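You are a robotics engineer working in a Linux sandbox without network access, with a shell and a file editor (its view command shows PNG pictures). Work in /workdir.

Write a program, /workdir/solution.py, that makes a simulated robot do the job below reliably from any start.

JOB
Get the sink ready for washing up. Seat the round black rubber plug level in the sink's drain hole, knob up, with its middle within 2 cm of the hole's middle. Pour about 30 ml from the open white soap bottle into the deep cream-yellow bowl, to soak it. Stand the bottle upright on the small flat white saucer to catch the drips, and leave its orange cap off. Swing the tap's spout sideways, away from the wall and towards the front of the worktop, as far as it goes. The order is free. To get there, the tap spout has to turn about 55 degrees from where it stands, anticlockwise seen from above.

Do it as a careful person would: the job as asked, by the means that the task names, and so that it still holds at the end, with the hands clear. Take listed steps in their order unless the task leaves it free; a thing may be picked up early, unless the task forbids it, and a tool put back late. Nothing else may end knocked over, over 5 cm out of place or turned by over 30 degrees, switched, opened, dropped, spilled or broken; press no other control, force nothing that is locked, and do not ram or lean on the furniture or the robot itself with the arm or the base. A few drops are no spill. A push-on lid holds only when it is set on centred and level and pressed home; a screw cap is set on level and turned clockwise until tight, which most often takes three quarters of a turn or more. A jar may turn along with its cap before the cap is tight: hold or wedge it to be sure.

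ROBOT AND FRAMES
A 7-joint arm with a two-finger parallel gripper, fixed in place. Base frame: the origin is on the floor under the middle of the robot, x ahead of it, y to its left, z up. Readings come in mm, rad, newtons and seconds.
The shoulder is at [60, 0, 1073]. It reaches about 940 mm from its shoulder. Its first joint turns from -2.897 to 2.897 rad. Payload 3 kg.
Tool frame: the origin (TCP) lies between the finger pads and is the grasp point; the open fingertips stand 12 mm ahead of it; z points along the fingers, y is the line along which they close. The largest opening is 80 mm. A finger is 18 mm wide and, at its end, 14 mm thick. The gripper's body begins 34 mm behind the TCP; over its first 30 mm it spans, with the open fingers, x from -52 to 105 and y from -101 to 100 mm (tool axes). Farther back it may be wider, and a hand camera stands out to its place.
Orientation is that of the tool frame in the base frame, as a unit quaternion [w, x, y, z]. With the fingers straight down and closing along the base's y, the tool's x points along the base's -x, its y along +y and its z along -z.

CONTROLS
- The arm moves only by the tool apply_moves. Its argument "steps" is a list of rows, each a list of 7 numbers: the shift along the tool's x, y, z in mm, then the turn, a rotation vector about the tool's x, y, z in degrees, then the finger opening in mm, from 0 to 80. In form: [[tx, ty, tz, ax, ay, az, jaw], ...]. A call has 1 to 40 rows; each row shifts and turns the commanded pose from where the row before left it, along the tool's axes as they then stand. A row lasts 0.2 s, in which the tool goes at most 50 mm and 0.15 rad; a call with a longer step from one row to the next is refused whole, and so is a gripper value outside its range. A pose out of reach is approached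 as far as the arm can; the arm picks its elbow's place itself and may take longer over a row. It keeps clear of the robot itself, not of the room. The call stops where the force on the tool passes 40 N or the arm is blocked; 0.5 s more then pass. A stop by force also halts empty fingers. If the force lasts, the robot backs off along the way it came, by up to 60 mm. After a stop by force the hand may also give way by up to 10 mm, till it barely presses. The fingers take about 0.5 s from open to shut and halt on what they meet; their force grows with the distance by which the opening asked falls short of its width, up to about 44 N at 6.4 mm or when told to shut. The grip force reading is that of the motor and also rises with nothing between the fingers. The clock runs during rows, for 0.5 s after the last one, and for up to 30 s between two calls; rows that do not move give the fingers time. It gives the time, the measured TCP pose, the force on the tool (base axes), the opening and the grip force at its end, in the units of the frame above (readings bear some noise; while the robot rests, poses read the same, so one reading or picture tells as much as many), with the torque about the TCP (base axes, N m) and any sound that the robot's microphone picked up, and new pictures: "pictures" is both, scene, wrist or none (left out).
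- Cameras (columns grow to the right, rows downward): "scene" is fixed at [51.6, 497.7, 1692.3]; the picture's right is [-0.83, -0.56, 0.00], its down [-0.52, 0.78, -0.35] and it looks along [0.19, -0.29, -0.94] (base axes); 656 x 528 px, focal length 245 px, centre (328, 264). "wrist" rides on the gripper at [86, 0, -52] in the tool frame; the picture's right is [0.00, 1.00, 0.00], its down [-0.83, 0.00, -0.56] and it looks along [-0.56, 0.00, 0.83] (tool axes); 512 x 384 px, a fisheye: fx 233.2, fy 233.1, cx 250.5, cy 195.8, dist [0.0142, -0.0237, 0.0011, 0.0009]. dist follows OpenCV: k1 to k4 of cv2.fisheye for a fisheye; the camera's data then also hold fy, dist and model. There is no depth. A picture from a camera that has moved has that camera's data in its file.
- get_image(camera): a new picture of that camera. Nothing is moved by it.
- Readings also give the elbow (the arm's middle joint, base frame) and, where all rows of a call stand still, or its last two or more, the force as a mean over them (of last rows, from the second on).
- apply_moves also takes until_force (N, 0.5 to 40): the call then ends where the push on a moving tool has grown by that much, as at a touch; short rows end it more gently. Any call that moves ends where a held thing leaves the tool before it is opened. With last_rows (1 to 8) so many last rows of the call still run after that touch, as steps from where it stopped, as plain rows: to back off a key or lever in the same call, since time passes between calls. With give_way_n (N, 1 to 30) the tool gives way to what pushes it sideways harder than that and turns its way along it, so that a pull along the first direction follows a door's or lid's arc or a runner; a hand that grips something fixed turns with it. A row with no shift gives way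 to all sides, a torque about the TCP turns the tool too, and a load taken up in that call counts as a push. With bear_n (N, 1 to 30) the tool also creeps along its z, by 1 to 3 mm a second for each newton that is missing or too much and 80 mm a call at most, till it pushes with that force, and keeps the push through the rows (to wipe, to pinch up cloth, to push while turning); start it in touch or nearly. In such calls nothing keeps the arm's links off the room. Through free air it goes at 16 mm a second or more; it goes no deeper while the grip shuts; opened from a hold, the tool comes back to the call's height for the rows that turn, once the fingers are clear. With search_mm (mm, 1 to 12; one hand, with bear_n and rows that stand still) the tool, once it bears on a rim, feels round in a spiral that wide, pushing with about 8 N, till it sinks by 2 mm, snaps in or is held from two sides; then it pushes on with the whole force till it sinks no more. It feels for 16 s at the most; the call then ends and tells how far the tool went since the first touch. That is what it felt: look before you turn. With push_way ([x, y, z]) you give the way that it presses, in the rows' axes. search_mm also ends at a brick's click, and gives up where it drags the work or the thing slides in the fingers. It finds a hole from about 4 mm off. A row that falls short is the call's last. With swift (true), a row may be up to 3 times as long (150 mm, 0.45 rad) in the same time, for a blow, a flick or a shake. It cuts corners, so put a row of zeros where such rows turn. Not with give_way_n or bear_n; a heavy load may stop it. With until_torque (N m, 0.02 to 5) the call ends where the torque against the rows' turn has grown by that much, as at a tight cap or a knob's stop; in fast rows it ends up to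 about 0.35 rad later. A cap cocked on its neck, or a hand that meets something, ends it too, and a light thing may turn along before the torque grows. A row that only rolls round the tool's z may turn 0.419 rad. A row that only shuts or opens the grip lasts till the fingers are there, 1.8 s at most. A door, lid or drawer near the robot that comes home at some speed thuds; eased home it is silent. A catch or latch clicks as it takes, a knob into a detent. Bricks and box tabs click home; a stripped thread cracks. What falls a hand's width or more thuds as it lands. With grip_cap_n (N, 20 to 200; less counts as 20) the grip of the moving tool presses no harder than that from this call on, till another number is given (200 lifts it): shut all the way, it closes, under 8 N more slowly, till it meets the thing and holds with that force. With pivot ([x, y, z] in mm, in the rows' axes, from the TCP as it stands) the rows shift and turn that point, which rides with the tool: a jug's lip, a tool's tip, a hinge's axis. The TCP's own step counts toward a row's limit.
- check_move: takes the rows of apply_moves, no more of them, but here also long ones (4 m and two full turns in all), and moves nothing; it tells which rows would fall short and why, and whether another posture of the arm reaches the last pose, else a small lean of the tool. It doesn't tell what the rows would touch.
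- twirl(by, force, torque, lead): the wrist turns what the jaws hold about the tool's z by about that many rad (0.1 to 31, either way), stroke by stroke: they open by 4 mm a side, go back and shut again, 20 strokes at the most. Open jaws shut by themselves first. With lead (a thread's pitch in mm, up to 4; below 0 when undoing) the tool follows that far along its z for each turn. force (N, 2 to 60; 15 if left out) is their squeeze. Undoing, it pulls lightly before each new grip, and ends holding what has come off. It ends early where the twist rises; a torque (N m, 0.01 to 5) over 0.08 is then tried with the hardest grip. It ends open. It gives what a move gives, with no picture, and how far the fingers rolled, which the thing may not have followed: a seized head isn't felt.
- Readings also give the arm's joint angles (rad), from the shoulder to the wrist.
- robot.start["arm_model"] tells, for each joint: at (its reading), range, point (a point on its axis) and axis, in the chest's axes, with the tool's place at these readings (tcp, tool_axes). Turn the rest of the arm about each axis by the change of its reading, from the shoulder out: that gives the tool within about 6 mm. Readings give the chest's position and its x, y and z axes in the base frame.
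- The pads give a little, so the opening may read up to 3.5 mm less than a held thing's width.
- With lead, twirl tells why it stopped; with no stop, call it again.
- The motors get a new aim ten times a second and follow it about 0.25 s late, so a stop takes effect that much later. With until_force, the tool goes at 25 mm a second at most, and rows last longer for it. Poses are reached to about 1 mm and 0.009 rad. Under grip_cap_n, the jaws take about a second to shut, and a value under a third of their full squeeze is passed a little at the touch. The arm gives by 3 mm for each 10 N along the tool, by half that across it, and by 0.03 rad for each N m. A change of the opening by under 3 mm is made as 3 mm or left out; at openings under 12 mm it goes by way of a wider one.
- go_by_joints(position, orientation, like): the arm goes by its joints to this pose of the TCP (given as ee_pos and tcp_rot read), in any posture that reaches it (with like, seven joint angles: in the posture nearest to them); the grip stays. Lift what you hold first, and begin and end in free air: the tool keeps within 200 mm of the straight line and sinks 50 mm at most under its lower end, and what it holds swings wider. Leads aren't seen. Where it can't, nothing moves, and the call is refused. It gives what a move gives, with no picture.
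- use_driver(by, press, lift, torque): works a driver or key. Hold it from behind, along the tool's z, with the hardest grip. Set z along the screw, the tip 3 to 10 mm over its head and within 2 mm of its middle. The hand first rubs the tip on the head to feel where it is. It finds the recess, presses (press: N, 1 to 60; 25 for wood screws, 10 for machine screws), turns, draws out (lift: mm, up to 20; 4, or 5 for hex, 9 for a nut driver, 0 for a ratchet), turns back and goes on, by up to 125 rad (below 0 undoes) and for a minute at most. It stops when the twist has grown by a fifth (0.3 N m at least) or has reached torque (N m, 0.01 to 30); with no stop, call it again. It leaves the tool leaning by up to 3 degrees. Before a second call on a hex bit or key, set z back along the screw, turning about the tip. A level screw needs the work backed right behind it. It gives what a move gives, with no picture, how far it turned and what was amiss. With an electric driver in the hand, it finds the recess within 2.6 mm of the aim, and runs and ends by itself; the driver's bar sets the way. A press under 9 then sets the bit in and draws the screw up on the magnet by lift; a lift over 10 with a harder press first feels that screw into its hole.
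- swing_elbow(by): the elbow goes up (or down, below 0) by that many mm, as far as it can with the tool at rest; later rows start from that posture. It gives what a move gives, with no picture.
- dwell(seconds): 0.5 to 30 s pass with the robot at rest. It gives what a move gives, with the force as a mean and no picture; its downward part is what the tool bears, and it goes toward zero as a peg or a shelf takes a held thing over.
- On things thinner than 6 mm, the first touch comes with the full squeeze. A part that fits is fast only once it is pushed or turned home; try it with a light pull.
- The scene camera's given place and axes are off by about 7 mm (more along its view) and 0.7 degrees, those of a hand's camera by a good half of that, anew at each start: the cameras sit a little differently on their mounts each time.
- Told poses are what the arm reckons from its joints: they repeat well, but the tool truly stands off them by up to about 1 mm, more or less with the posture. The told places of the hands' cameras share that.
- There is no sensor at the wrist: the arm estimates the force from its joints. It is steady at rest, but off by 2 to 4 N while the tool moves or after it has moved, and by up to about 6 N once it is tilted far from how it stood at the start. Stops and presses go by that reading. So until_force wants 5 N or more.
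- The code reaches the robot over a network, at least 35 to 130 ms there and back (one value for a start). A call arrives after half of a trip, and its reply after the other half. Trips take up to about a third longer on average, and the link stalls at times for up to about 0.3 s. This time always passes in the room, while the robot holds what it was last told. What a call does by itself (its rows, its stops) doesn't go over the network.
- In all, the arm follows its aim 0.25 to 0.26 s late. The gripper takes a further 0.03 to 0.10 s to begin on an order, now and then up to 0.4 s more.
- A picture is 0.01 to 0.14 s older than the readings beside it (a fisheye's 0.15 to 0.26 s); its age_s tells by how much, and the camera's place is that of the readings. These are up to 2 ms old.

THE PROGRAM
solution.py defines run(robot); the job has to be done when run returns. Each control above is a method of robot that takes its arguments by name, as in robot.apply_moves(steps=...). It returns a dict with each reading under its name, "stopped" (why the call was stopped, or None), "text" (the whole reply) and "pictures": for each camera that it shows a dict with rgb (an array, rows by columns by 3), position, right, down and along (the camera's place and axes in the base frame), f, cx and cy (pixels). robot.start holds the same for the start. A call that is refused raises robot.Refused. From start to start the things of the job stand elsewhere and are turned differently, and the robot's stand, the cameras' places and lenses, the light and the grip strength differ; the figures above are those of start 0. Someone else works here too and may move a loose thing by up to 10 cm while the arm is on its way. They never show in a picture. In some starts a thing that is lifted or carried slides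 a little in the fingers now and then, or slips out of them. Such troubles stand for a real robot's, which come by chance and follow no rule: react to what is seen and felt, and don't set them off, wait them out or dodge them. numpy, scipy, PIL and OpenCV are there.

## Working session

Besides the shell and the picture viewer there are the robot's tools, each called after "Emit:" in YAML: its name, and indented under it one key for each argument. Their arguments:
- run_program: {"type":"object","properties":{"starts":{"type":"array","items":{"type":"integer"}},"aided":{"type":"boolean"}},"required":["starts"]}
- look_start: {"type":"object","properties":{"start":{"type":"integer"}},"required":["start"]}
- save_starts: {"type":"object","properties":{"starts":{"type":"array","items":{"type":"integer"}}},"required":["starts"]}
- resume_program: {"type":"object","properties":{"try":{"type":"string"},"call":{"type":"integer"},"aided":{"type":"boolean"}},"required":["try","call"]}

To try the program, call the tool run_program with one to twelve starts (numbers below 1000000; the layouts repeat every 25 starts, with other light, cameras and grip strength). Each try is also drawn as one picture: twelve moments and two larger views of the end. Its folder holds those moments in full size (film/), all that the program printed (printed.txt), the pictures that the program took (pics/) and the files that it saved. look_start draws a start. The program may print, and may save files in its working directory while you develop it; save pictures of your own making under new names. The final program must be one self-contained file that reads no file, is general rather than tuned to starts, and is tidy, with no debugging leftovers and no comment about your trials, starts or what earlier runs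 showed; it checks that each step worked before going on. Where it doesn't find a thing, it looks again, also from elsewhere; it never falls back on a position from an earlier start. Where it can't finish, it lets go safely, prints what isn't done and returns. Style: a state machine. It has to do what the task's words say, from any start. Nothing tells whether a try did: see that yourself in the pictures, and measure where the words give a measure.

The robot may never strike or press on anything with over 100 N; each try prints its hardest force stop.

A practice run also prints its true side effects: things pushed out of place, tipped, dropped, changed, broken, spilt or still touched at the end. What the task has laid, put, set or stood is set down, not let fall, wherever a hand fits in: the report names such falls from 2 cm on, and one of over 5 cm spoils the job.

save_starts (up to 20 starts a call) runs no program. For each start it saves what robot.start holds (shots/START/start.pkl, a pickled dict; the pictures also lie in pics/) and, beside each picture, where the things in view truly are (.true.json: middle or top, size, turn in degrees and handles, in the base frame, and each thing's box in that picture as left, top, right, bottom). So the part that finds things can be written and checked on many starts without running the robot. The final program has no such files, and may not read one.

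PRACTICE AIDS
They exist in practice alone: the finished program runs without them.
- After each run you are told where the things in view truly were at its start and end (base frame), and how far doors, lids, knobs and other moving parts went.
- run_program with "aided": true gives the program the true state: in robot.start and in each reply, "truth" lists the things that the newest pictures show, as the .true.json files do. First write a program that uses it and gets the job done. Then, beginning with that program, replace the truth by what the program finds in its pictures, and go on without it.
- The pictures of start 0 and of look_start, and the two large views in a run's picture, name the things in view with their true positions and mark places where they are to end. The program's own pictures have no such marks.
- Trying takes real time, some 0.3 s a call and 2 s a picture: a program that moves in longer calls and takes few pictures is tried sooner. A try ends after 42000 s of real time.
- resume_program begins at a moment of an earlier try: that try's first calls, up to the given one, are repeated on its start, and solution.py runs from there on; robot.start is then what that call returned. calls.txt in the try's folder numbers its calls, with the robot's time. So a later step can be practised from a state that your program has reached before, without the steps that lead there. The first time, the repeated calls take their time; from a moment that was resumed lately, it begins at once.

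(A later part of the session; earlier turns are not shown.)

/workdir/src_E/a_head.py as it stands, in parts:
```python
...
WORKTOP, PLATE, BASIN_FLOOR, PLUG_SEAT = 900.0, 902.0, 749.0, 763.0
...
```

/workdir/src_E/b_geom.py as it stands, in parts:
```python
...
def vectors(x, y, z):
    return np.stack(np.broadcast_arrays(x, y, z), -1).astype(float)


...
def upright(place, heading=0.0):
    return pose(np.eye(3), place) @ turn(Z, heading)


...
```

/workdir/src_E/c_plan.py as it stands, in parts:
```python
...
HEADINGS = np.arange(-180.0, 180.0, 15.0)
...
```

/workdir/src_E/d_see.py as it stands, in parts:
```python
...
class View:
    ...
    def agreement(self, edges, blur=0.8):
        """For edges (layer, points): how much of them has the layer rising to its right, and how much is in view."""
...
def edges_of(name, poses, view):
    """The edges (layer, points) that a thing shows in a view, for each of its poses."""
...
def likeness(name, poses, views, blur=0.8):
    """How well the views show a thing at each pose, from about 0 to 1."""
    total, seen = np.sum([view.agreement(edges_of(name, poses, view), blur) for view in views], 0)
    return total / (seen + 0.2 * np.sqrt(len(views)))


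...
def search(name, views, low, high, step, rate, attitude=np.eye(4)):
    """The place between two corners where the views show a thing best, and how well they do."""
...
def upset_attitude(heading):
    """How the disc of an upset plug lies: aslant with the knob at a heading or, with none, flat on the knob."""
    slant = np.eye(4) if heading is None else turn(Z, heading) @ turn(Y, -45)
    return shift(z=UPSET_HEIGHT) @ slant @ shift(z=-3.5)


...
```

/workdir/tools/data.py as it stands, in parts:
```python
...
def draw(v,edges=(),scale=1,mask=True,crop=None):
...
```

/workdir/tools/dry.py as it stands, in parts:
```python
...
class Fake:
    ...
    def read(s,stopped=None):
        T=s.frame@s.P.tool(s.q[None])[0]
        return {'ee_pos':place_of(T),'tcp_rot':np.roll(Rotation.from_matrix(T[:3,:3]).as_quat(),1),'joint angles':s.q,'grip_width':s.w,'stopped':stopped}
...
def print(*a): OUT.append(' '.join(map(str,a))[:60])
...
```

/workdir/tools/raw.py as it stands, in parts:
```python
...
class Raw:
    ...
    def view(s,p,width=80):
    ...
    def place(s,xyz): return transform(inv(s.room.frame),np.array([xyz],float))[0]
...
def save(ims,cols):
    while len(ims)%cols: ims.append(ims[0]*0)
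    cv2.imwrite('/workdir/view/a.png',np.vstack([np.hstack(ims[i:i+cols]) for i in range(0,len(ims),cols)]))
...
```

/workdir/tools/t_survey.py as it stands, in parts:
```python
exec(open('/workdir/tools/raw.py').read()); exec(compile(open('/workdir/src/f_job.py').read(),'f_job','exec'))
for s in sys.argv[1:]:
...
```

View /workdir/view/a.png

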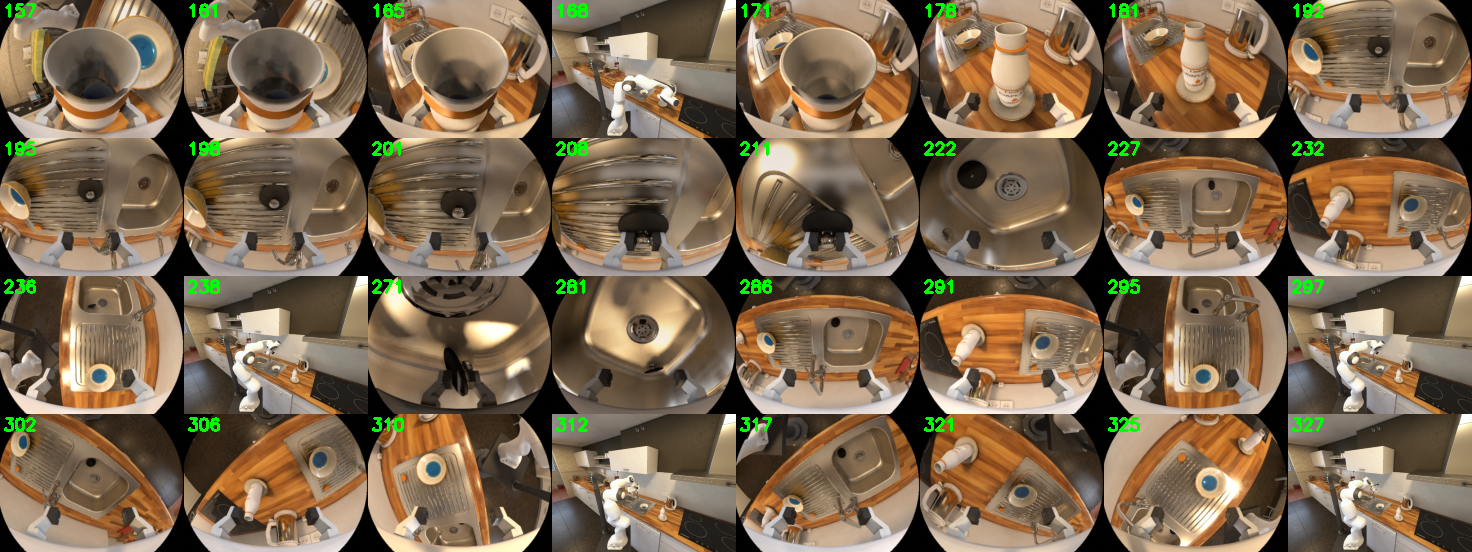

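```bash
cd /workdir && export OMP_NUM_THREADS=1 OPENBLAS_NUM_THREADS=1; grep -h "grasp apply2" runs/03[0-8]*/log.txt runs/02[0-7]*/log.txt 2>/dev/null | sed 's/.* w \([0-9]*\)\..*/\1/' | sort -n | uniq -c | tr '\n' ';'; echo; cat > /tmp/v.py <<'P'
exec(open('/workdir/tools/raw.py').read())
R=Raw('039_start130',(82,750),-135); t=R.place((84,624,749)); print(t)
ns=[281,286,291,295,297,302,306,310,312,317,321,325,327]; V=[R.view(n) for n in ns]
o=[(search('plug',[V[0],V[1],V[5],V[9]],t-(20,20,0),t+(20,20,0),2.,likeness,upset_attitude(h)),h) for h in HEADINGS[::2]]
(p,f),h=max(o,key=lambda x:x[0][1]); P=upright(p)@upset_attitude(h); print(p,f,h,likeness('plug',P,V),likeness('plug',P,V[:5]))
print([(n,*np.round(v.agreement(edges_of('plug',P,v)),2).tolist()) for n,v in zip(ns,V)])
a=np.linspace(0,2*np.pi,80); ims=[]
for n in (281,286,291,295,297,310):
    v=R.view(n); E=[(l,vectors(5+85*np.sign(np.cos(a))+r*np.cos(a),90*np.sign(np.sin(a))+r*np.sin(a),PLATE-4)) for l,r in (('warm',60),('red',75))]
    ims.append(draw(v,E+edges_of('plug',P,v),scale=1 if n==281 else 3,mask=False,crop=480))
save(ims,3)
P
python /tmp/v.py
```

```text
      9 0;      1 18;    273 19;     30 20;      1 29;      1 33;      3 34;      1 35;      3 36;      4 37;      1 39;      3 43;      6 44;     22 56;     26 57;     50 58;      2 60;      2 61;      6 62;
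[-87.5 -89.5 749. ]
[-94.  -96.8 749. ] 0.7126381328345094 60.0 0.30577524873097306 0.3123664202040127
[(281, 0.16, 1.0), (286, 0.99, 1.0), (291, -0.05, 1.0), (295, 0.56, 1.0), (297, 0.03, 1.0), (302, 0.99, 1.0), (306, 0.0, 0.0), (310, 0.18, 1.0), (312, -0.12, 1.0), (317, 0.99, 1.0), (321, -0.16, 1.0), (325, 0.42, 1.0), (327, -0.11, 1.0)]
```

View /workdir/view/a.png

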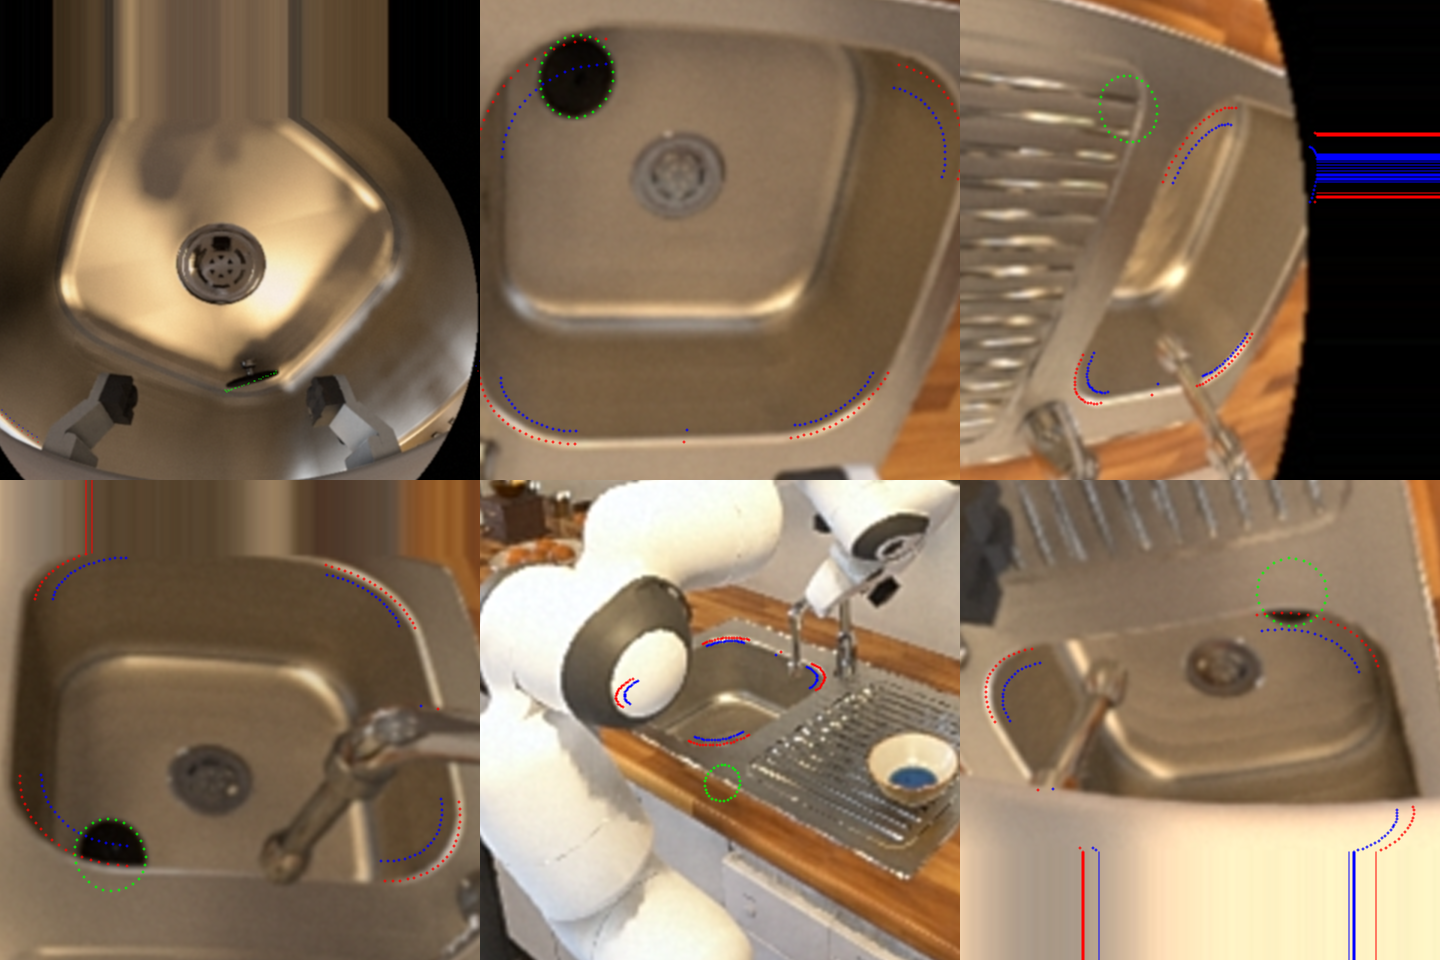

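```bash
cd /workdir && ls && cmp solution.py solution_E.py && wc -l src/*
```

```text
__pycache__
exp
log.txt
pics
runs
shots
solution.py
solution_A.py
solution_C.py
solution_E.py
src
src_A
src_B
src_C
src_D
src_E
src_v1
start0
tools
view
   43 src/a_head.py
   95 src/b_geom.py
  351 src/c_plan.py
  388 src/d_see.py
  116 src/e_arm.py
  563 src/f_job.py
 1556 total
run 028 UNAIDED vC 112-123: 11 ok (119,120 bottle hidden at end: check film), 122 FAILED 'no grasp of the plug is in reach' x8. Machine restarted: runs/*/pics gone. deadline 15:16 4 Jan
shots 200-298 saved (don't use as final tests). black chrome starts: 35 102 110 122 224 264 292 297. run 034 = survey only (tags survey, more) on those + 281 234 248 233. REBUILD FINAL AFTER
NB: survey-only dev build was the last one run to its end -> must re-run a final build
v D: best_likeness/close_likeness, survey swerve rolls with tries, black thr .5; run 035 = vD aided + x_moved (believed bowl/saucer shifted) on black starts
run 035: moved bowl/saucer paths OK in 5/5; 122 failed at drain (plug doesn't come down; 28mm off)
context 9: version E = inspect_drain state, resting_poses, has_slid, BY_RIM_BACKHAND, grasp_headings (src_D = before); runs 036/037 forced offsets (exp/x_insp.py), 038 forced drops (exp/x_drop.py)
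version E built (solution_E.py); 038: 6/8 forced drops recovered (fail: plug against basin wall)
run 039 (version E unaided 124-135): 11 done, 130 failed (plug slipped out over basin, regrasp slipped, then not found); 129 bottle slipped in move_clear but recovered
```

```bash
cd /workdir && cat src/a_head* src/b_geom* src/d_see* | head -700
```

```text
"""Gets the sink ready for washing up: soap into the bowl, bottle onto the saucer, plug in, spout round.

All places are in the sink's frame, which is found in the pictures: its origin lies on the floor under the
drain, x points to the wall, y away from the drainer and z up. Lengths are in mm and poses are 4 x 4 matrices.
The pose of a loose thing is that of the middle of its foot; a grip is the tool's pose in the thing's frame.
"""
from collections import namedtuple
from contextlib import suppress

import cv2
import numpy as np
from numpy.linalg import inv, norm
from scipy.optimize import least_squares
from scipy.spatial.transform import Rotation

X, Y, Z = np.eye(3)

# The kitchen.
WORKTOP, PLATE, BASIN_FLOOR, PLUG_SEAT = 900.0, 902.0, 749.0, 763.0
FRONT, WALL = -250.0, 355.0
PLATE_X, PLATE_Y = (-202.0, 229.5), (-592.6, 205.8)
TAP = np.array([175.0, -176.0, 0.0])
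SPOUT = [((0, 0, 1104.5), (167, 0, 1114), 10.9), ((168, 0, 1098), (191, 0, 992), 7.8)]  # At heading 0 from the tap.
SPOUT_BACK, SPOUT_FRONT = 105.0, 190.0
LEVER = [((175, -176, 930), (130, -215, 988), 22), ((130, -215, 998), (88, -251, 1003), 10),
         ((88, -251, 1003), (60, -274, 975), 10)]
CUPBOARDS = [((-25, -520, 1510), (400, 440, 2000)), ((-150, -1700, 1500), (400, -1000, 2000))]
KETTLE = ((221.0, -865.0, WORKTOP), 105, 250)
POST = np.array([(-162.0, 160.0, 740.0), (-162.0, 160.0, 1800.0)])  # On the robot's table, in the base frame.

# The loose things, as stacks of (radius, height).
OUTLINES = {'bottle': [(30, 128), (20, 188)], 'bowl': [(70, 59)], 'saucer': [(62, 10)],
            'plug': [(32, 9), (11, 27)], 'cap': [(19, 16)]}
MOUTH_HEIGHT, MOUTH_RADIUS = 188.0, 14.0
SAUCER_FLOOR = 8.0
KNOB_HEIGHT = 24.0
UPSET_HEIGHT = 26.0  # Of the middle of the plug's disc, when the plug lies on its knob.


class Setback(Exception):
    """A step did not go as planned."""


# ---------------------------------------------------------------------------------------------- geometry

def pose(rotation, position):
    """Poses from rotation matrices and positions."""
    rotation, position = np.asarray(rotation, float), np.asarray(position, float)
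    result = np.tile(np.eye(4), np.broadcast_shapes(rotation.shape[:-2], position.shape[:-1]) + (1, 1))
    result[..., :3, :3], result[..., :3, 3] = rotation, position
    return result


def vectors(x, y, z):
    return np.stack(np.broadcast_arrays(x, y, z), -1).astype(float)


def shift(x=0.0, y=0.0, z=0.0):
    return pose(np.eye(3), vectors(x, y, z))


def rotation_by(rotvec):
    rotvec = np.asarray(rotvec, float)
    return Rotation.from_rotvec(rotvec.reshape(-1, 3)).as_matrix().reshape(rotvec.shape + (3,))


def rotvec_of(poses):
    return Rotation.from_matrix(poses[..., :3, :3].reshape(-1, 3, 3)).as_rotvec().reshape(poses.shape[:-2] + (3,))


def turn(axis, degrees):
    return pose(rotation_by(np.multiply.outer(np.radians(degrees), axis)), np.zeros(3))


def lean(tilt, roll=0.0):
    """The fingers lean from straight down towards x; the camera trails at roll 0 and leads at roll 180."""
    return turn(Y, 180 - np.asarray(tilt)) @ turn(Z, roll)


def upright(place, heading=0.0):
    return pose(np.eye(3), place) @ turn(Z, heading)


def place_of(poses):
    return poses[..., :3, 3]


def heading_of(one):
    return np.degrees(np.arctan2(one[1, 0], one[0, 0]))


def tilt_of(one):
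    return np.degrees(np.arccos(np.clip(one[2, 2], -1, 1)))


def transform(poses, points):
    return points @ poses[..., :3, :3].swapaxes(-1, -2) + poses[..., None, :3, 3]


def combinations(*choices):
    return [grid.ravel() for grid in np.meshgrid(*choices, indexing='ij')]


def stack(keys):
    """Routes [..., key, 4, 4] from a list of their key poses."""
    return np.stack(np.broadcast_arrays(*keys), -3)


def interpolate(keys, step, angle, carried=np.eye(4)):
    """Fills routes with poses so that a frame carried along goes at most step mm and angle degrees at a time."""
    filled = []
    for k in range(1, keys.shape[-3]):
        a, b = keys[..., k - 1, :, :], keys[..., k, :, :]
        way, rotvec = place_of(b) - place_of(a), rotvec_of(inv(a) @ b)
        swing = norm(np.cross(rotvec, place_of(carried)), axis=-1)
        count = np.maximum((norm(way, axis=-1) + swing) / step, np.degrees(norm(rotvec, axis=-1)) / angle)
        count = max(1, int(np.ceil(count.max())))
        filled += [pose(a[..., :3, :3] @ rotation_by(rotvec * part), place_of(a) + way * part) @ carried
                   for part in np.arange(1, count + 1) / count]
    return stack(filled)


def rod_distance(points, a, b, radius):
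    a, way = np.asarray(a, float), np.subtract(b, a)
    along = np.clip((points - a) @ way / (way @ way), 0, 1)
    return norm(points - a - along[..., None] * way, axis=-1) - radius


def outside(excess):
    """Signed distance to a box, from how far a point exceeds it in each direction."""
    return norm(np.maximum(excess, 0), axis=-1) + np.minimum(excess.max(-1), 0)


def drum_distance(points, foot, radius, height):
    off = points - foot
    return outside(np.stack([np.hypot(off[..., 0], off[..., 1]) - radius, off[..., 2] - height], -1))


# ---------------------------------------------------------------------------------------------- pictures

class View:
    """One picture. Its layers are logarithms, so that a step in them doesn't depend on the exposure."""

    def __init__(self, picture, room, tool, balls):
        self.room, self.lens, self.tool = room, picture, tool
        self.name = 'wrist' if picture.get('model') == 'fisheye' else 'scene'
        axes = np.transpose([picture['right'], picture['down'], picture['along']])
        self.told = pose(Rotation.from_matrix(axes).as_matrix(), picture['position'])
        colour = np.log(cv2.GaussianBlur(picture['rgb'].astype(np.float32), (0, 0), 0.7) + 12)
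        self.layers = {'light': colour.mean(2), 'warm': colour[..., 0] - colour[..., 2], 'red': colour[..., 0]}
        self.clear = self.unblocked(*balls)
        self.rises = {}

    @property
    def camera(self):
        return inv(self.room.frame) @ self.told @ self.room.mounts[self.name]

    def unblocked(self, centres, radii):
        """The part of the picture that lies within the lens's circle and that the balls don't hide."""
        rows, columns = self.layers['light'].shape
        u, v = np.meshgrid(np.arange(1.5, columns, 4) - self.lens['cx'], np.arange(1.5, rows, 4) - self.lens['cy'])
        out = np.hypot(u, v) / self.lens['f'] + 1e-9
        angle = out if self.name == 'wrist' else np.arctan(out)
        rays = vectors(u, v, out * self.lens['f'] / np.tan(angle))
        centres = transform(inv(self.camera), centres)
        edge = np.sqrt(np.maximum((centres ** 2).sum(1) - radii ** 2, 1))
        clear = (rays / norm(rays, axis=-1, keepdims=True) @ centres.T < edge).all(-1) & (angle < 1.07)
        return cv2.resize(clear.astype(np.float32), (columns, rows))

    def project(self, points, camera=None):
        x, y, z = np.moveaxis(transform(inv(self.camera if camera is None else camera), points), -1, 0)
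        if self.name == 'wrist':
            out = np.hypot(x, y) + 1e-9
            angle = np.minimum(np.arctan2(out, z), 1.5)
            scale = angle * np.polyval([*self.lens['dist'][::-1], 1], angle ** 2) / out
        else:
            scale = 1 / np.maximum(z, 1e-3)
        return np.stack([self.lens['cx'] + self.lens['f'] * scale * x,
                         self.lens['cy'] + self.lens.get('fy', self.lens['f']) * scale * y], -1)

    def hide(self, points):
        """Leaves out what lies behind a convex thing."""
        cover = np.zeros_like(self.clear)
        cv2.fillConvexPoly(cover, cv2.convexHull(self.project(points).reshape(-1, 2).astype(np.int32)), 1)
        self.clear = self.clear * (1 - cv2.dilate(cover, np.ones((7, 7))))

    def sees(self, pixels):
        return sample(self.clear, pixels) > 0.9

    def rise(self, layer, blur):
        """The direction in which a layer rises, of length 1 at a clear edge and 0 where it is even."""
        if (layer, blur) not in self.rises:
            slope = np.dstack(np.gradient(cv2.GaussianBlur(self.layers[layer], (0, 0), blur))[::-1])
            self.rises[layer, blur] = slope / np.hypot(norm(slope, axis=2, keepdims=True), 0.027 / np.sqrt(blur))
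        return self.rises[layer, blur]

    def agreement(self, edges, blur=0.8):
        """For edges (layer, points): how much of them has the layer rising to its right, and how much is in view."""
        total, seen = [], []
        for layer, points in edges:
            pixels = self.project(points)
            seen.append(self.sees(pixels))
            total.append((sample(self.rise(layer, blur), pixels) * right_of(pixels)).sum(-1) * seen[-1])
        return np.concatenate(total, -1).mean(-1), np.concatenate(seen, -1).mean(-1)

    def sharpness(self, pixels):
        """How clearly the light changes across a curve at each of its pixels, either way."""
        return np.abs((sample(self.rise('light', 0.8), pixels) * right_of(pixels)).sum(-1))

    def snap(self, layer, pixels, reach):
        """The steepest rise within reach of each pixel of an edge: its place, direction and weight."""
        across, offsets = right_of(pixels), np.arange(-reach - 1, reach + 1.1, 0.25)
        line = pixels[:, None] + offsets[:, None] * across[:, None]
        levels = sample(self.layers[layer], line)
        slope = np.maximum(levels[:, 8:] - levels[:, :-8], 0) * np.exp(-(offsets[4:-4] / reach) ** 2 / 2)
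        peak = slope.max(1)
        near = np.abs(offsets[4:-4] - offsets[4:-4][slope.argmax(1), None]) < 2
        shares = np.maximum(slope - 0.6 * peak[:, None], 0) * near + 1e-9
        offset = shares @ offsets[4:-4] / shares.sum(1)
        return pixels + offset[:, None] * across, across, self.sees(line).all(1) * peak / (peak + 0.06)


def sample(image, pixels):
    flat = np.clip(pixels, -9, 9999).reshape(-1, 2).astype(np.float32)
    block = np.pad(flat, ((0, -len(flat) % 1024), (0, 0))).reshape(-1, 1024, 2)
    values = cv2.remap(image, block, None, cv2.INTER_LINEAR)
    return values.reshape((-1,) + image.shape[2:])[:len(flat)].reshape(pixels.shape[:-1] + image.shape[2:])


def right_of(pixels):
    """Unit vectors to the right of a curve in a picture."""
    along = np.gradient(pixels, axis=-2)
    return along[..., ::-1] * (-1, 1) / (norm(along, axis=-1, keepdims=True) + 1e-9)


def fit_edges(curves, spreads, reaches):
    """The parameters, near 0 within their spreads, that lay curves (view, layer, pixels) on edges in their pictures."""
    best = np.zeros(len(spreads))
    for reach in reaches:
        targets, across, weights = map(np.concatenate, zip(*[view.snap(layer, pixels, reach)
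                                                             for view, layer, pixels in curves(best)]))

        def misses(values):
            off = ((np.concatenate([pixels for _, _, pixels in curves(values)]) - targets) * across).sum(1)
            softened = np.sign(off) * np.sqrt(np.log1p((off * 4 / reach) ** 2)) * reach / 4
            return np.r_[weights * softened, values / spreads]

        best = least_squares(misses, best, x_scale=spreads, max_nfev=12).x
    return best


def nudge(values):
    """A small change of pose, from three shifts and three turns in degrees."""
    return pose(rotation_by(np.radians(values[3:])), values[:3])


# ---------------------------------------------------------------------------------------------- finding the sink

def sink_guess(views):
    """The sink's frame, in the views' present one, where a steel plate in a wooden worktop fits best; and how well."""
    cell, half = 12.0, 160
    x, y = np.meshgrid(*[np.arange(-half, half + 1) * cell] * 2)
    wood = np.zeros(x.shape, np.float32)
    for view in views:
        pixels = view.project(vectors(x, y, WORKTOP))
        near = norm(vectors(x, y, WORKTOP) - place_of(view.camera), axis=-1) < 2.6 * (view.camera[2, 3] - WORKTOP)
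        warm, light = (sample(view.layers[layer], pixels) for layer in ('warm', 'light'))
        wood += np.tanh(np.minimum(6 * (warm - 0.65), 4 * (light - 4.0))) * view.sees(pixels) * near
    wood, best = np.clip(wood, -1, 1), (-np.inf, None)
    x, y = x[60:-60, 60:-60], y[60:-60, 60:-60]
    for heading in np.arange(-180, 180, 2.0):
        out, along, _ = np.moveaxis(transform(turn(Z, -heading), vectors(x, y, 0)), -1, 0)
        plate = np.maximum(np.abs(out - np.mean(PLATE_X)) - np.ptp(PLATE_X) / 2,
                           np.abs(along - np.mean(PLATE_Y)) - np.ptp(PLATE_Y) / 2)
        pattern = np.where((plate > 0) & (out > FRONT) & (out < WALL), 1.0, -0.35) * (np.abs(plate - 30) < 130)
        fit = cv2.matchTemplate(wood, (pattern / np.abs(pattern).sum()).astype(np.float32), cv2.TM_CCORR)
        places = vectors(*np.meshgrid(*[np.arange(-60, 61) * cell] * 2), 0)
        fit[transform(turn(Z, -heading), places)[..., 0] < -FRONT] = -1
        if fit.max() > best[0]:
            best = fit.max(), upright(places.reshape(-1, 3)[fit.argmax()], heading)
    return best[1], best[0]


def plate_edges():
    corners = vectors(np.take(PLATE_X, [0, 1, 1, 0, 0]), np.take(PLATE_Y, [0, 0, 1, 1, 0]), PLATE - 0.5)
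    return [('warm', a + np.linspace(0.06, 0.94, int(norm(b - a) / 12))[:, None] * (b - a))
            for a, b in zip(corners, corners[1:])]


def settle_sink(room, views, reaches):
    """Corrects the sink's frame and the cameras' mounts by the edges of the plate, and tells how well they fit."""
    edges, frame = plate_edges(), room.frame

    def adopt(values):
        room.frame = frame @ upright((*values[:2], 0), values[2])
        room.mounts = {'wrist': nudge(values[3:9]), 'scene': nudge(values[9:])}

    def curves(values):
        adopt(values)
        return [(view, layer, view.project(points)) for view in views for layer, points in edges]

    adopt(fit_edges(curves, np.r_[30, 30, 3, [4] * 3, [0.4] * 3, [6] * 3, [0.6] * 3], reaches))
    total, seen = np.sum([view.agreement(edges) for view in views], 0)
    return total / (seen + 0.05)


def sight_balls(jaw):
    """Balls in the tool's frame that cover what the hand hides from its own camera."""
    palm = [(2, y, -53, 22) for y in np.linspace(-85, 85, 18)]
    fingers = [(0, side * (jaw / 2 + out), z, r) for side in (-1, 1)
               for out, z, r in ((6, 4, 13), (8, -8, 14), (16, -20, 15), (20, -32, 17), (8, -34, 14))]
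    return np.array(palm + fingers, float)


# ---------------------------------------------------------------------------------------------- finding things

# Arcs (layer, radius, height, from, to, points), in degrees anticlockwise from the side that faces the camera.
# The layer rises outwards across an anticlockwise arc and inwards across a clockwise one.
ARCS = {'bottle': [('warm', 16.1, 171.5, -75, 75, 10), ('warm', 18.7, 170.2, 85, -85, 12),
                   ('light', 14.3, 187.5, -170, 170, 12)],
        'bowl': [('warm', 66.3, 57.3, -175, 175, 36)],
        'saucer': [('warm', 63.0, 20.0, -175, 175, 36)],
        'plug': [('light', 31.5, 1.8, -84, 84, 14), ('light', 31.2, 5.2, 96, 264, 14)],
        'cap': [('warm', 18.2, 0.5, 80, -80, 8), ('warm', 18.5, 13.0, 260, 100, 8)],
        'drain': [('light', 22.6, 0.0, -175, 175, 24), ('light', 19.0, 0.0, 175, -175, 24),
                  ('light', 41.6, 0.5, -175, 175, 24)],
        'black drain': [('light', 41.0, 0.5, -175, 175, 36)],
        'held bottle': [('light', 14.3, 188.0, -175, 175, 30), ('light', 16.0, 188.0, 175, -175, 30),
                        ('warm', 18.7, 170.2, 45, -45, 10)],
        'held plug': [('light', 31.5, 1.8, -80, 80, 30)]}
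BOTTLE_FLANKS = [((30.3, 12.0), (30.3, 105.0)), ((30.3, 122.0), (19.2, 158.0))]

# Where each thing is sought, as corners and a height.
COUNTER = ((FRONT, -1050), (320, -170))
GROUNDS = {'bowl': [(*COUNTER, PLATE)], 'saucer': [(*COUNTER, WORKTOP)], 'bottle': [(*COUNTER, PLATE)],
           'cap': [((-180, -570), (210, -200), PLATE)],
           'plug': [((FRONT, -690), (270, -170), PLATE), ((-130, -140), (140, 140), BASIN_FLOOR)]}


def edges_of(name, poses, view):
    """The edges (layer, points) that a thing shows in a view, for each of its poses."""
    x, y, z = np.moveaxis(transform(inv(poses), place_of(view.camera)[None]), -1, 0)

    def points(radius, height, degrees):
        angle = np.arctan2(y, x) + np.radians(degrees)
        return transform(poses, vectors(radius * np.cos(angle), radius * np.sin(angle), height))

    edges = [(layer, points(radius, height, np.linspace(*span))) for layer, radius, height, *span in ARCS[name]]
    for low, high in BOTTLE_FLANKS if name == 'bottle' else []:
        (radius, height), slope = np.linspace(low, high, 6).T, (high[0] - low[0]) / (high[1] - low[1])
        aside = np.degrees(np.arccos(np.clip((radius + slope * (z - height)) / (np.hypot(x, y) + 1e-6), -1, 1)))
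        edges += [('light', points(radius, height, -aside)), ('light', points(radius, height, aside)[..., ::-1, :])]
    return edges


def likeness(name, poses, views, blur=0.8):
    """How well the views show a thing at each pose, from about 0 to 1."""
    total, seen = np.sum([view.agreement(edges_of(name, poses, view), blur) for view in views], 0)
    return total / (seen + 0.2 * np.sqrt(len(views)))


def best_likeness(name, poses, views):
    """The likeness in all views or in each camera's best, for a thing that fades into its ground from some sides."""
    bests = [np.max([likeness(name, poses, [view]) for view in views if view.name == camera], 0)
             for camera in {view.name for view in views}]
    return np.maximum(likeness(name, poses, views), np.mean(bests, 0))


def close_likeness(name, poses, views):
    """The likeness in close views, where the plug's knob counts as much as its rim."""
    fit = likeness(name, poses, views)
    return (fit + knob_likeness(poses, views)) / 2 if name == 'plug' else fit


def knob_likeness(poses, views):
    """How well the hand's close views show the plug's knob at each pose: a sharp ring on even rubber."""
    rings = np.array([circle(radius, KNOB_HEIGHT, 32) for radius in (8.5, 10)])
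    rubber, scores = transform(poses, np.vstack([circle(radius, 6, 24) for radius in (12, 17, 22)])), []
    for view in views:
        if view.name == 'wrist':
            roughness = norm(sample(view.rise('light', 0.8), view.project(rubber)), axis=-1)
            scores.append(ring_sharpness(poses, rings, view) - 0.8 * np.median(roughness, axis=-1))
    return np.mean(scores, 0)


def ring_sharpness(poses, rings, view):
    """How clearly an edge, light or dark, runs all the way round along one or another of some rings at each pose."""
    pixels = view.project(transform(poses[..., None, :, :], rings))
    return (view.sharpness(pixels).max(-2) * view.sees(pixels).all(-2)).mean(-1)


def search(name, views, low, high, step, rate, attitude=np.eye(4)):
    """The place between two corners where the views show a thing best, and how well they do."""
    places = vectors(*combinations(*[np.arange(a, b + 0.1, step) for a, b in zip(low, high)]))
    scores = np.concatenate([rate(name, upright(part) @ attitude, views)
                             for part in np.array_split(places, len(places) // 4000 + 1)])
    best = places[scores.argmax()]
    seen = refine(name, views, lambda values: upright(best + (*values, 0)) @ attitude, [4, 4])
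    return place_of(seen @ inv(attitude)), rate(name, seen, views)


def search_near(name, views, place, reach, step=2.0):
    return search(name, views, place - (reach, reach, 0), place + (reach, reach, 0), step, close_likeness)


def seek(name, views, rate=likeness, attitude=np.eye(4)):
    """The best place for a thing on all its grounds, and how well the views show it there."""
    return max((search(name, views, (*low, height), (*high, height), 3.0, rate, attitude)
                for low, high, height in GROUNDS[name]), key=lambda found: found[1])


def upset_attitude(heading):
    """How the disc of an upset plug lies: aslant with the knob at a heading or, with none, flat on the knob."""
    slant = np.eye(4) if heading is None else turn(Z, heading) @ turn(Y, -45)
    return shift(z=UPSET_HEIGHT) @ slant @ shift(z=-3.5)


def refine(name, views, pose_at, spreads, reaches=(4, 2)):
    """The pose, of those that pose_at gives for small parameters, that lays a thing's edges on the pictures."""
    def curves(values):
        return [(view, layer, view.project(points))
                for view in views for layer, points in edges_of(name, pose_at(values), view)]

    return pose_at(fit_edges(curves, np.array(spreads, float), reaches))


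def circle(radius, height=0.0, count=48):
    angle = np.linspace(0, 2 * np.pi, count, endpoint=False)
    return vectors(radius * np.cos(angle), radius * np.sin(angle), height)


def held_grip(name, view, grip, spans):
    """How a thing sits in the fingers, and how well that is seen.

    It is sought around a grip, within spans of its shifts ahead, aside and up and of its turn between the pads.
    """
    tool = inv(view.room.frame) @ view.tool

    def pose_at(values):
        ahead, aside, up, pivot = values
        return tool @ turn(Y, pivot) @ inv(grip) @ shift(ahead, aside, up)

    grid = np.array(combinations(*[np.arange(low, high + 0.1, 0.75) for low, high in spans]))
    best = grid[:, (likeness('held ' + name, pose_at(grid), [view], 2.5) - 0.005 * norm(grid, axis=0)).argmax()]
    spreads = [2 if high > low else 0.2 for low, high in spans]
    seen = refine('held ' + name, [view], lambda values: pose_at(best + values), spreads, (5, 3))
    return inv(seen) @ tool, likeness('held ' + name, seen, [view], 1.5)


def chrome_is_black(views):
    """Whether the chrome mirrors a dark room, so that the drain and the tap look as black as the plug."""
    return contrast('light', np.array([circle(36, BASIN_FLOOR), circle(50, BASIN_FLOOR)]), views) > 0.5


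def resting_poses():
    """The ways the plug can lie at the drain: level on the strainer's post, leaning on it, or flat beside it."""
    x, y = combinations(*[np.arange(-60, 61)] * 2)
    off = np.hypot(x, y)
    tilt = np.arctan((PLUG_SEAT - BASIN_FLOOR) / (off + 25))
    leaning = upright(vectors(x, y, BASIN_FLOOR + 32 * np.sin(tilt)), np.degrees(np.arctan2(y, x)))
    return np.vstack([shift(x, y, PLUG_SEAT)[off < 9], (leaning @ turn(Y, np.degrees(tilt)))[(off > 3) & (off < 38)],
                      shift(x, y, BASIN_FLOOR)[(off > 33) & (off < 60)]])


def plug_at_drain(views):
    """The pose in which close views show the plug's knob and rim best at the drain, and how well they do."""
    poses, rims = resting_poses(), np.array([circle(31.5, 1.8), circle(31.2, 5.2)])
    scores = (knob_likeness(poses, views) + np.mean([ring_sharpness(poses, rims, view) for view in views], 0)) / 2
    return poses[scores.argmax()], scores.max()


def contrast(layer, rings, views):
    """How much a layer rises from an inner ring of points to an outer one."""
    steps = []
    for view in views:
        pixels = view.project(rings)
        inner, outer = sample(view.layers[layer], pixels)
        steps += list((outer - inner)[view.sees(pixels).all(0)])
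    return np.median(steps or [0])


def darkness(plug, views):
    """How much darker the disc of a plug at a pose is than what lies around it."""
    return contrast('light', transform(plug, np.array([circle(25, 5), circle(52, -10)])), views)


def spout_heading(views):
    """The heading at which the views show both edges of the spout best, and how well they do."""
    headings, total, seen = np.arange(SPOUT_BACK - 10, SPOUT_FRONT + 10, 0.5), 0, 0
    for view in views:
        view.hide(TAP + np.vstack([circle(12, 940), circle(12, 1080)]))
        for a, b, radius in SPOUT:
            axis = transform(upright(TAP, headings), np.linspace(a, b, 17)[4:-1])
            aside = np.cross(np.gradient(axis, axis=1), axis - place_of(view.camera))
            aside *= radius / norm(aside, axis=-1, keepdims=True)
            pixels = view.project(np.array([axis - aside, axis + aside]))
            edges, in_view = view.sharpness(pixels), view.sees(pixels).all(0)
            total, seen = total + (edges.min(0) * in_view).mean(-1), seen + in_view.mean(-1)
    scores = total / (seen + 0.4)
    return headings[scores.argmax()], scores.max()


# ---------------------------------------------------------------------------------------------- watching the soap

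def neck_warmth(view, bottle, side):
    """How warm in colour the low side of the tilted bottle's neck is; it drops as the blue soap runs in."""
    angle, height = combinations(np.radians(side + np.arange(-24, 25, 6)), np.arange(166, 185, 2))
    wall = transform(bottle, vectors(MOUTH_RADIUS * np.cos(angle), MOUTH_RADIUS * np.sin(angle), height))
    return np.percentile(sample(view.layers['warm'], view.project(wall)), 15)


def soap_in_bowl(view, bowl):
    """The soap in the bowl in ml, from the radius of the strongest ring that is darker and bluer inside."""
    radii = np.arange(12, 58, 0.5)
    pixels = view.project(bowl + 14 * Z + radii[:, None, None] * circle(1, count=72))
    red, warm, seen = sample(view.layers['red'], pixels), sample(view.layers['warm'], pixels), view.sees(pixels)
    radii, seen = radii[2:-2], seen[4:] & seen[:-4]
    steps = np.clip(np.minimum(red[4:] - red[:-4], 2 * (warm[4:] - warm[:-4])), 0, 1)
    steps = (steps * seen).sum(1) / (seen.sum(1) + 6)
    if steps.max() < 0.14:
        return 0.0
    shares = np.maximum(steps - 0.6 * steps.max(), 0) * (np.abs(radii - radii[steps.argmax()]) < 3)
    radius = np.average(radii, weights=shares)
    if contrast('warm', bowl + np.array([circle(radius - 9, 14), circle(radius + 4, 14)]), [view]) < 0.48:
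        radius -= 4.2  # A pool that looks pale has a wide, thin fringe.
    return max(2.6 * (radius - 29.6), 1.0)
```

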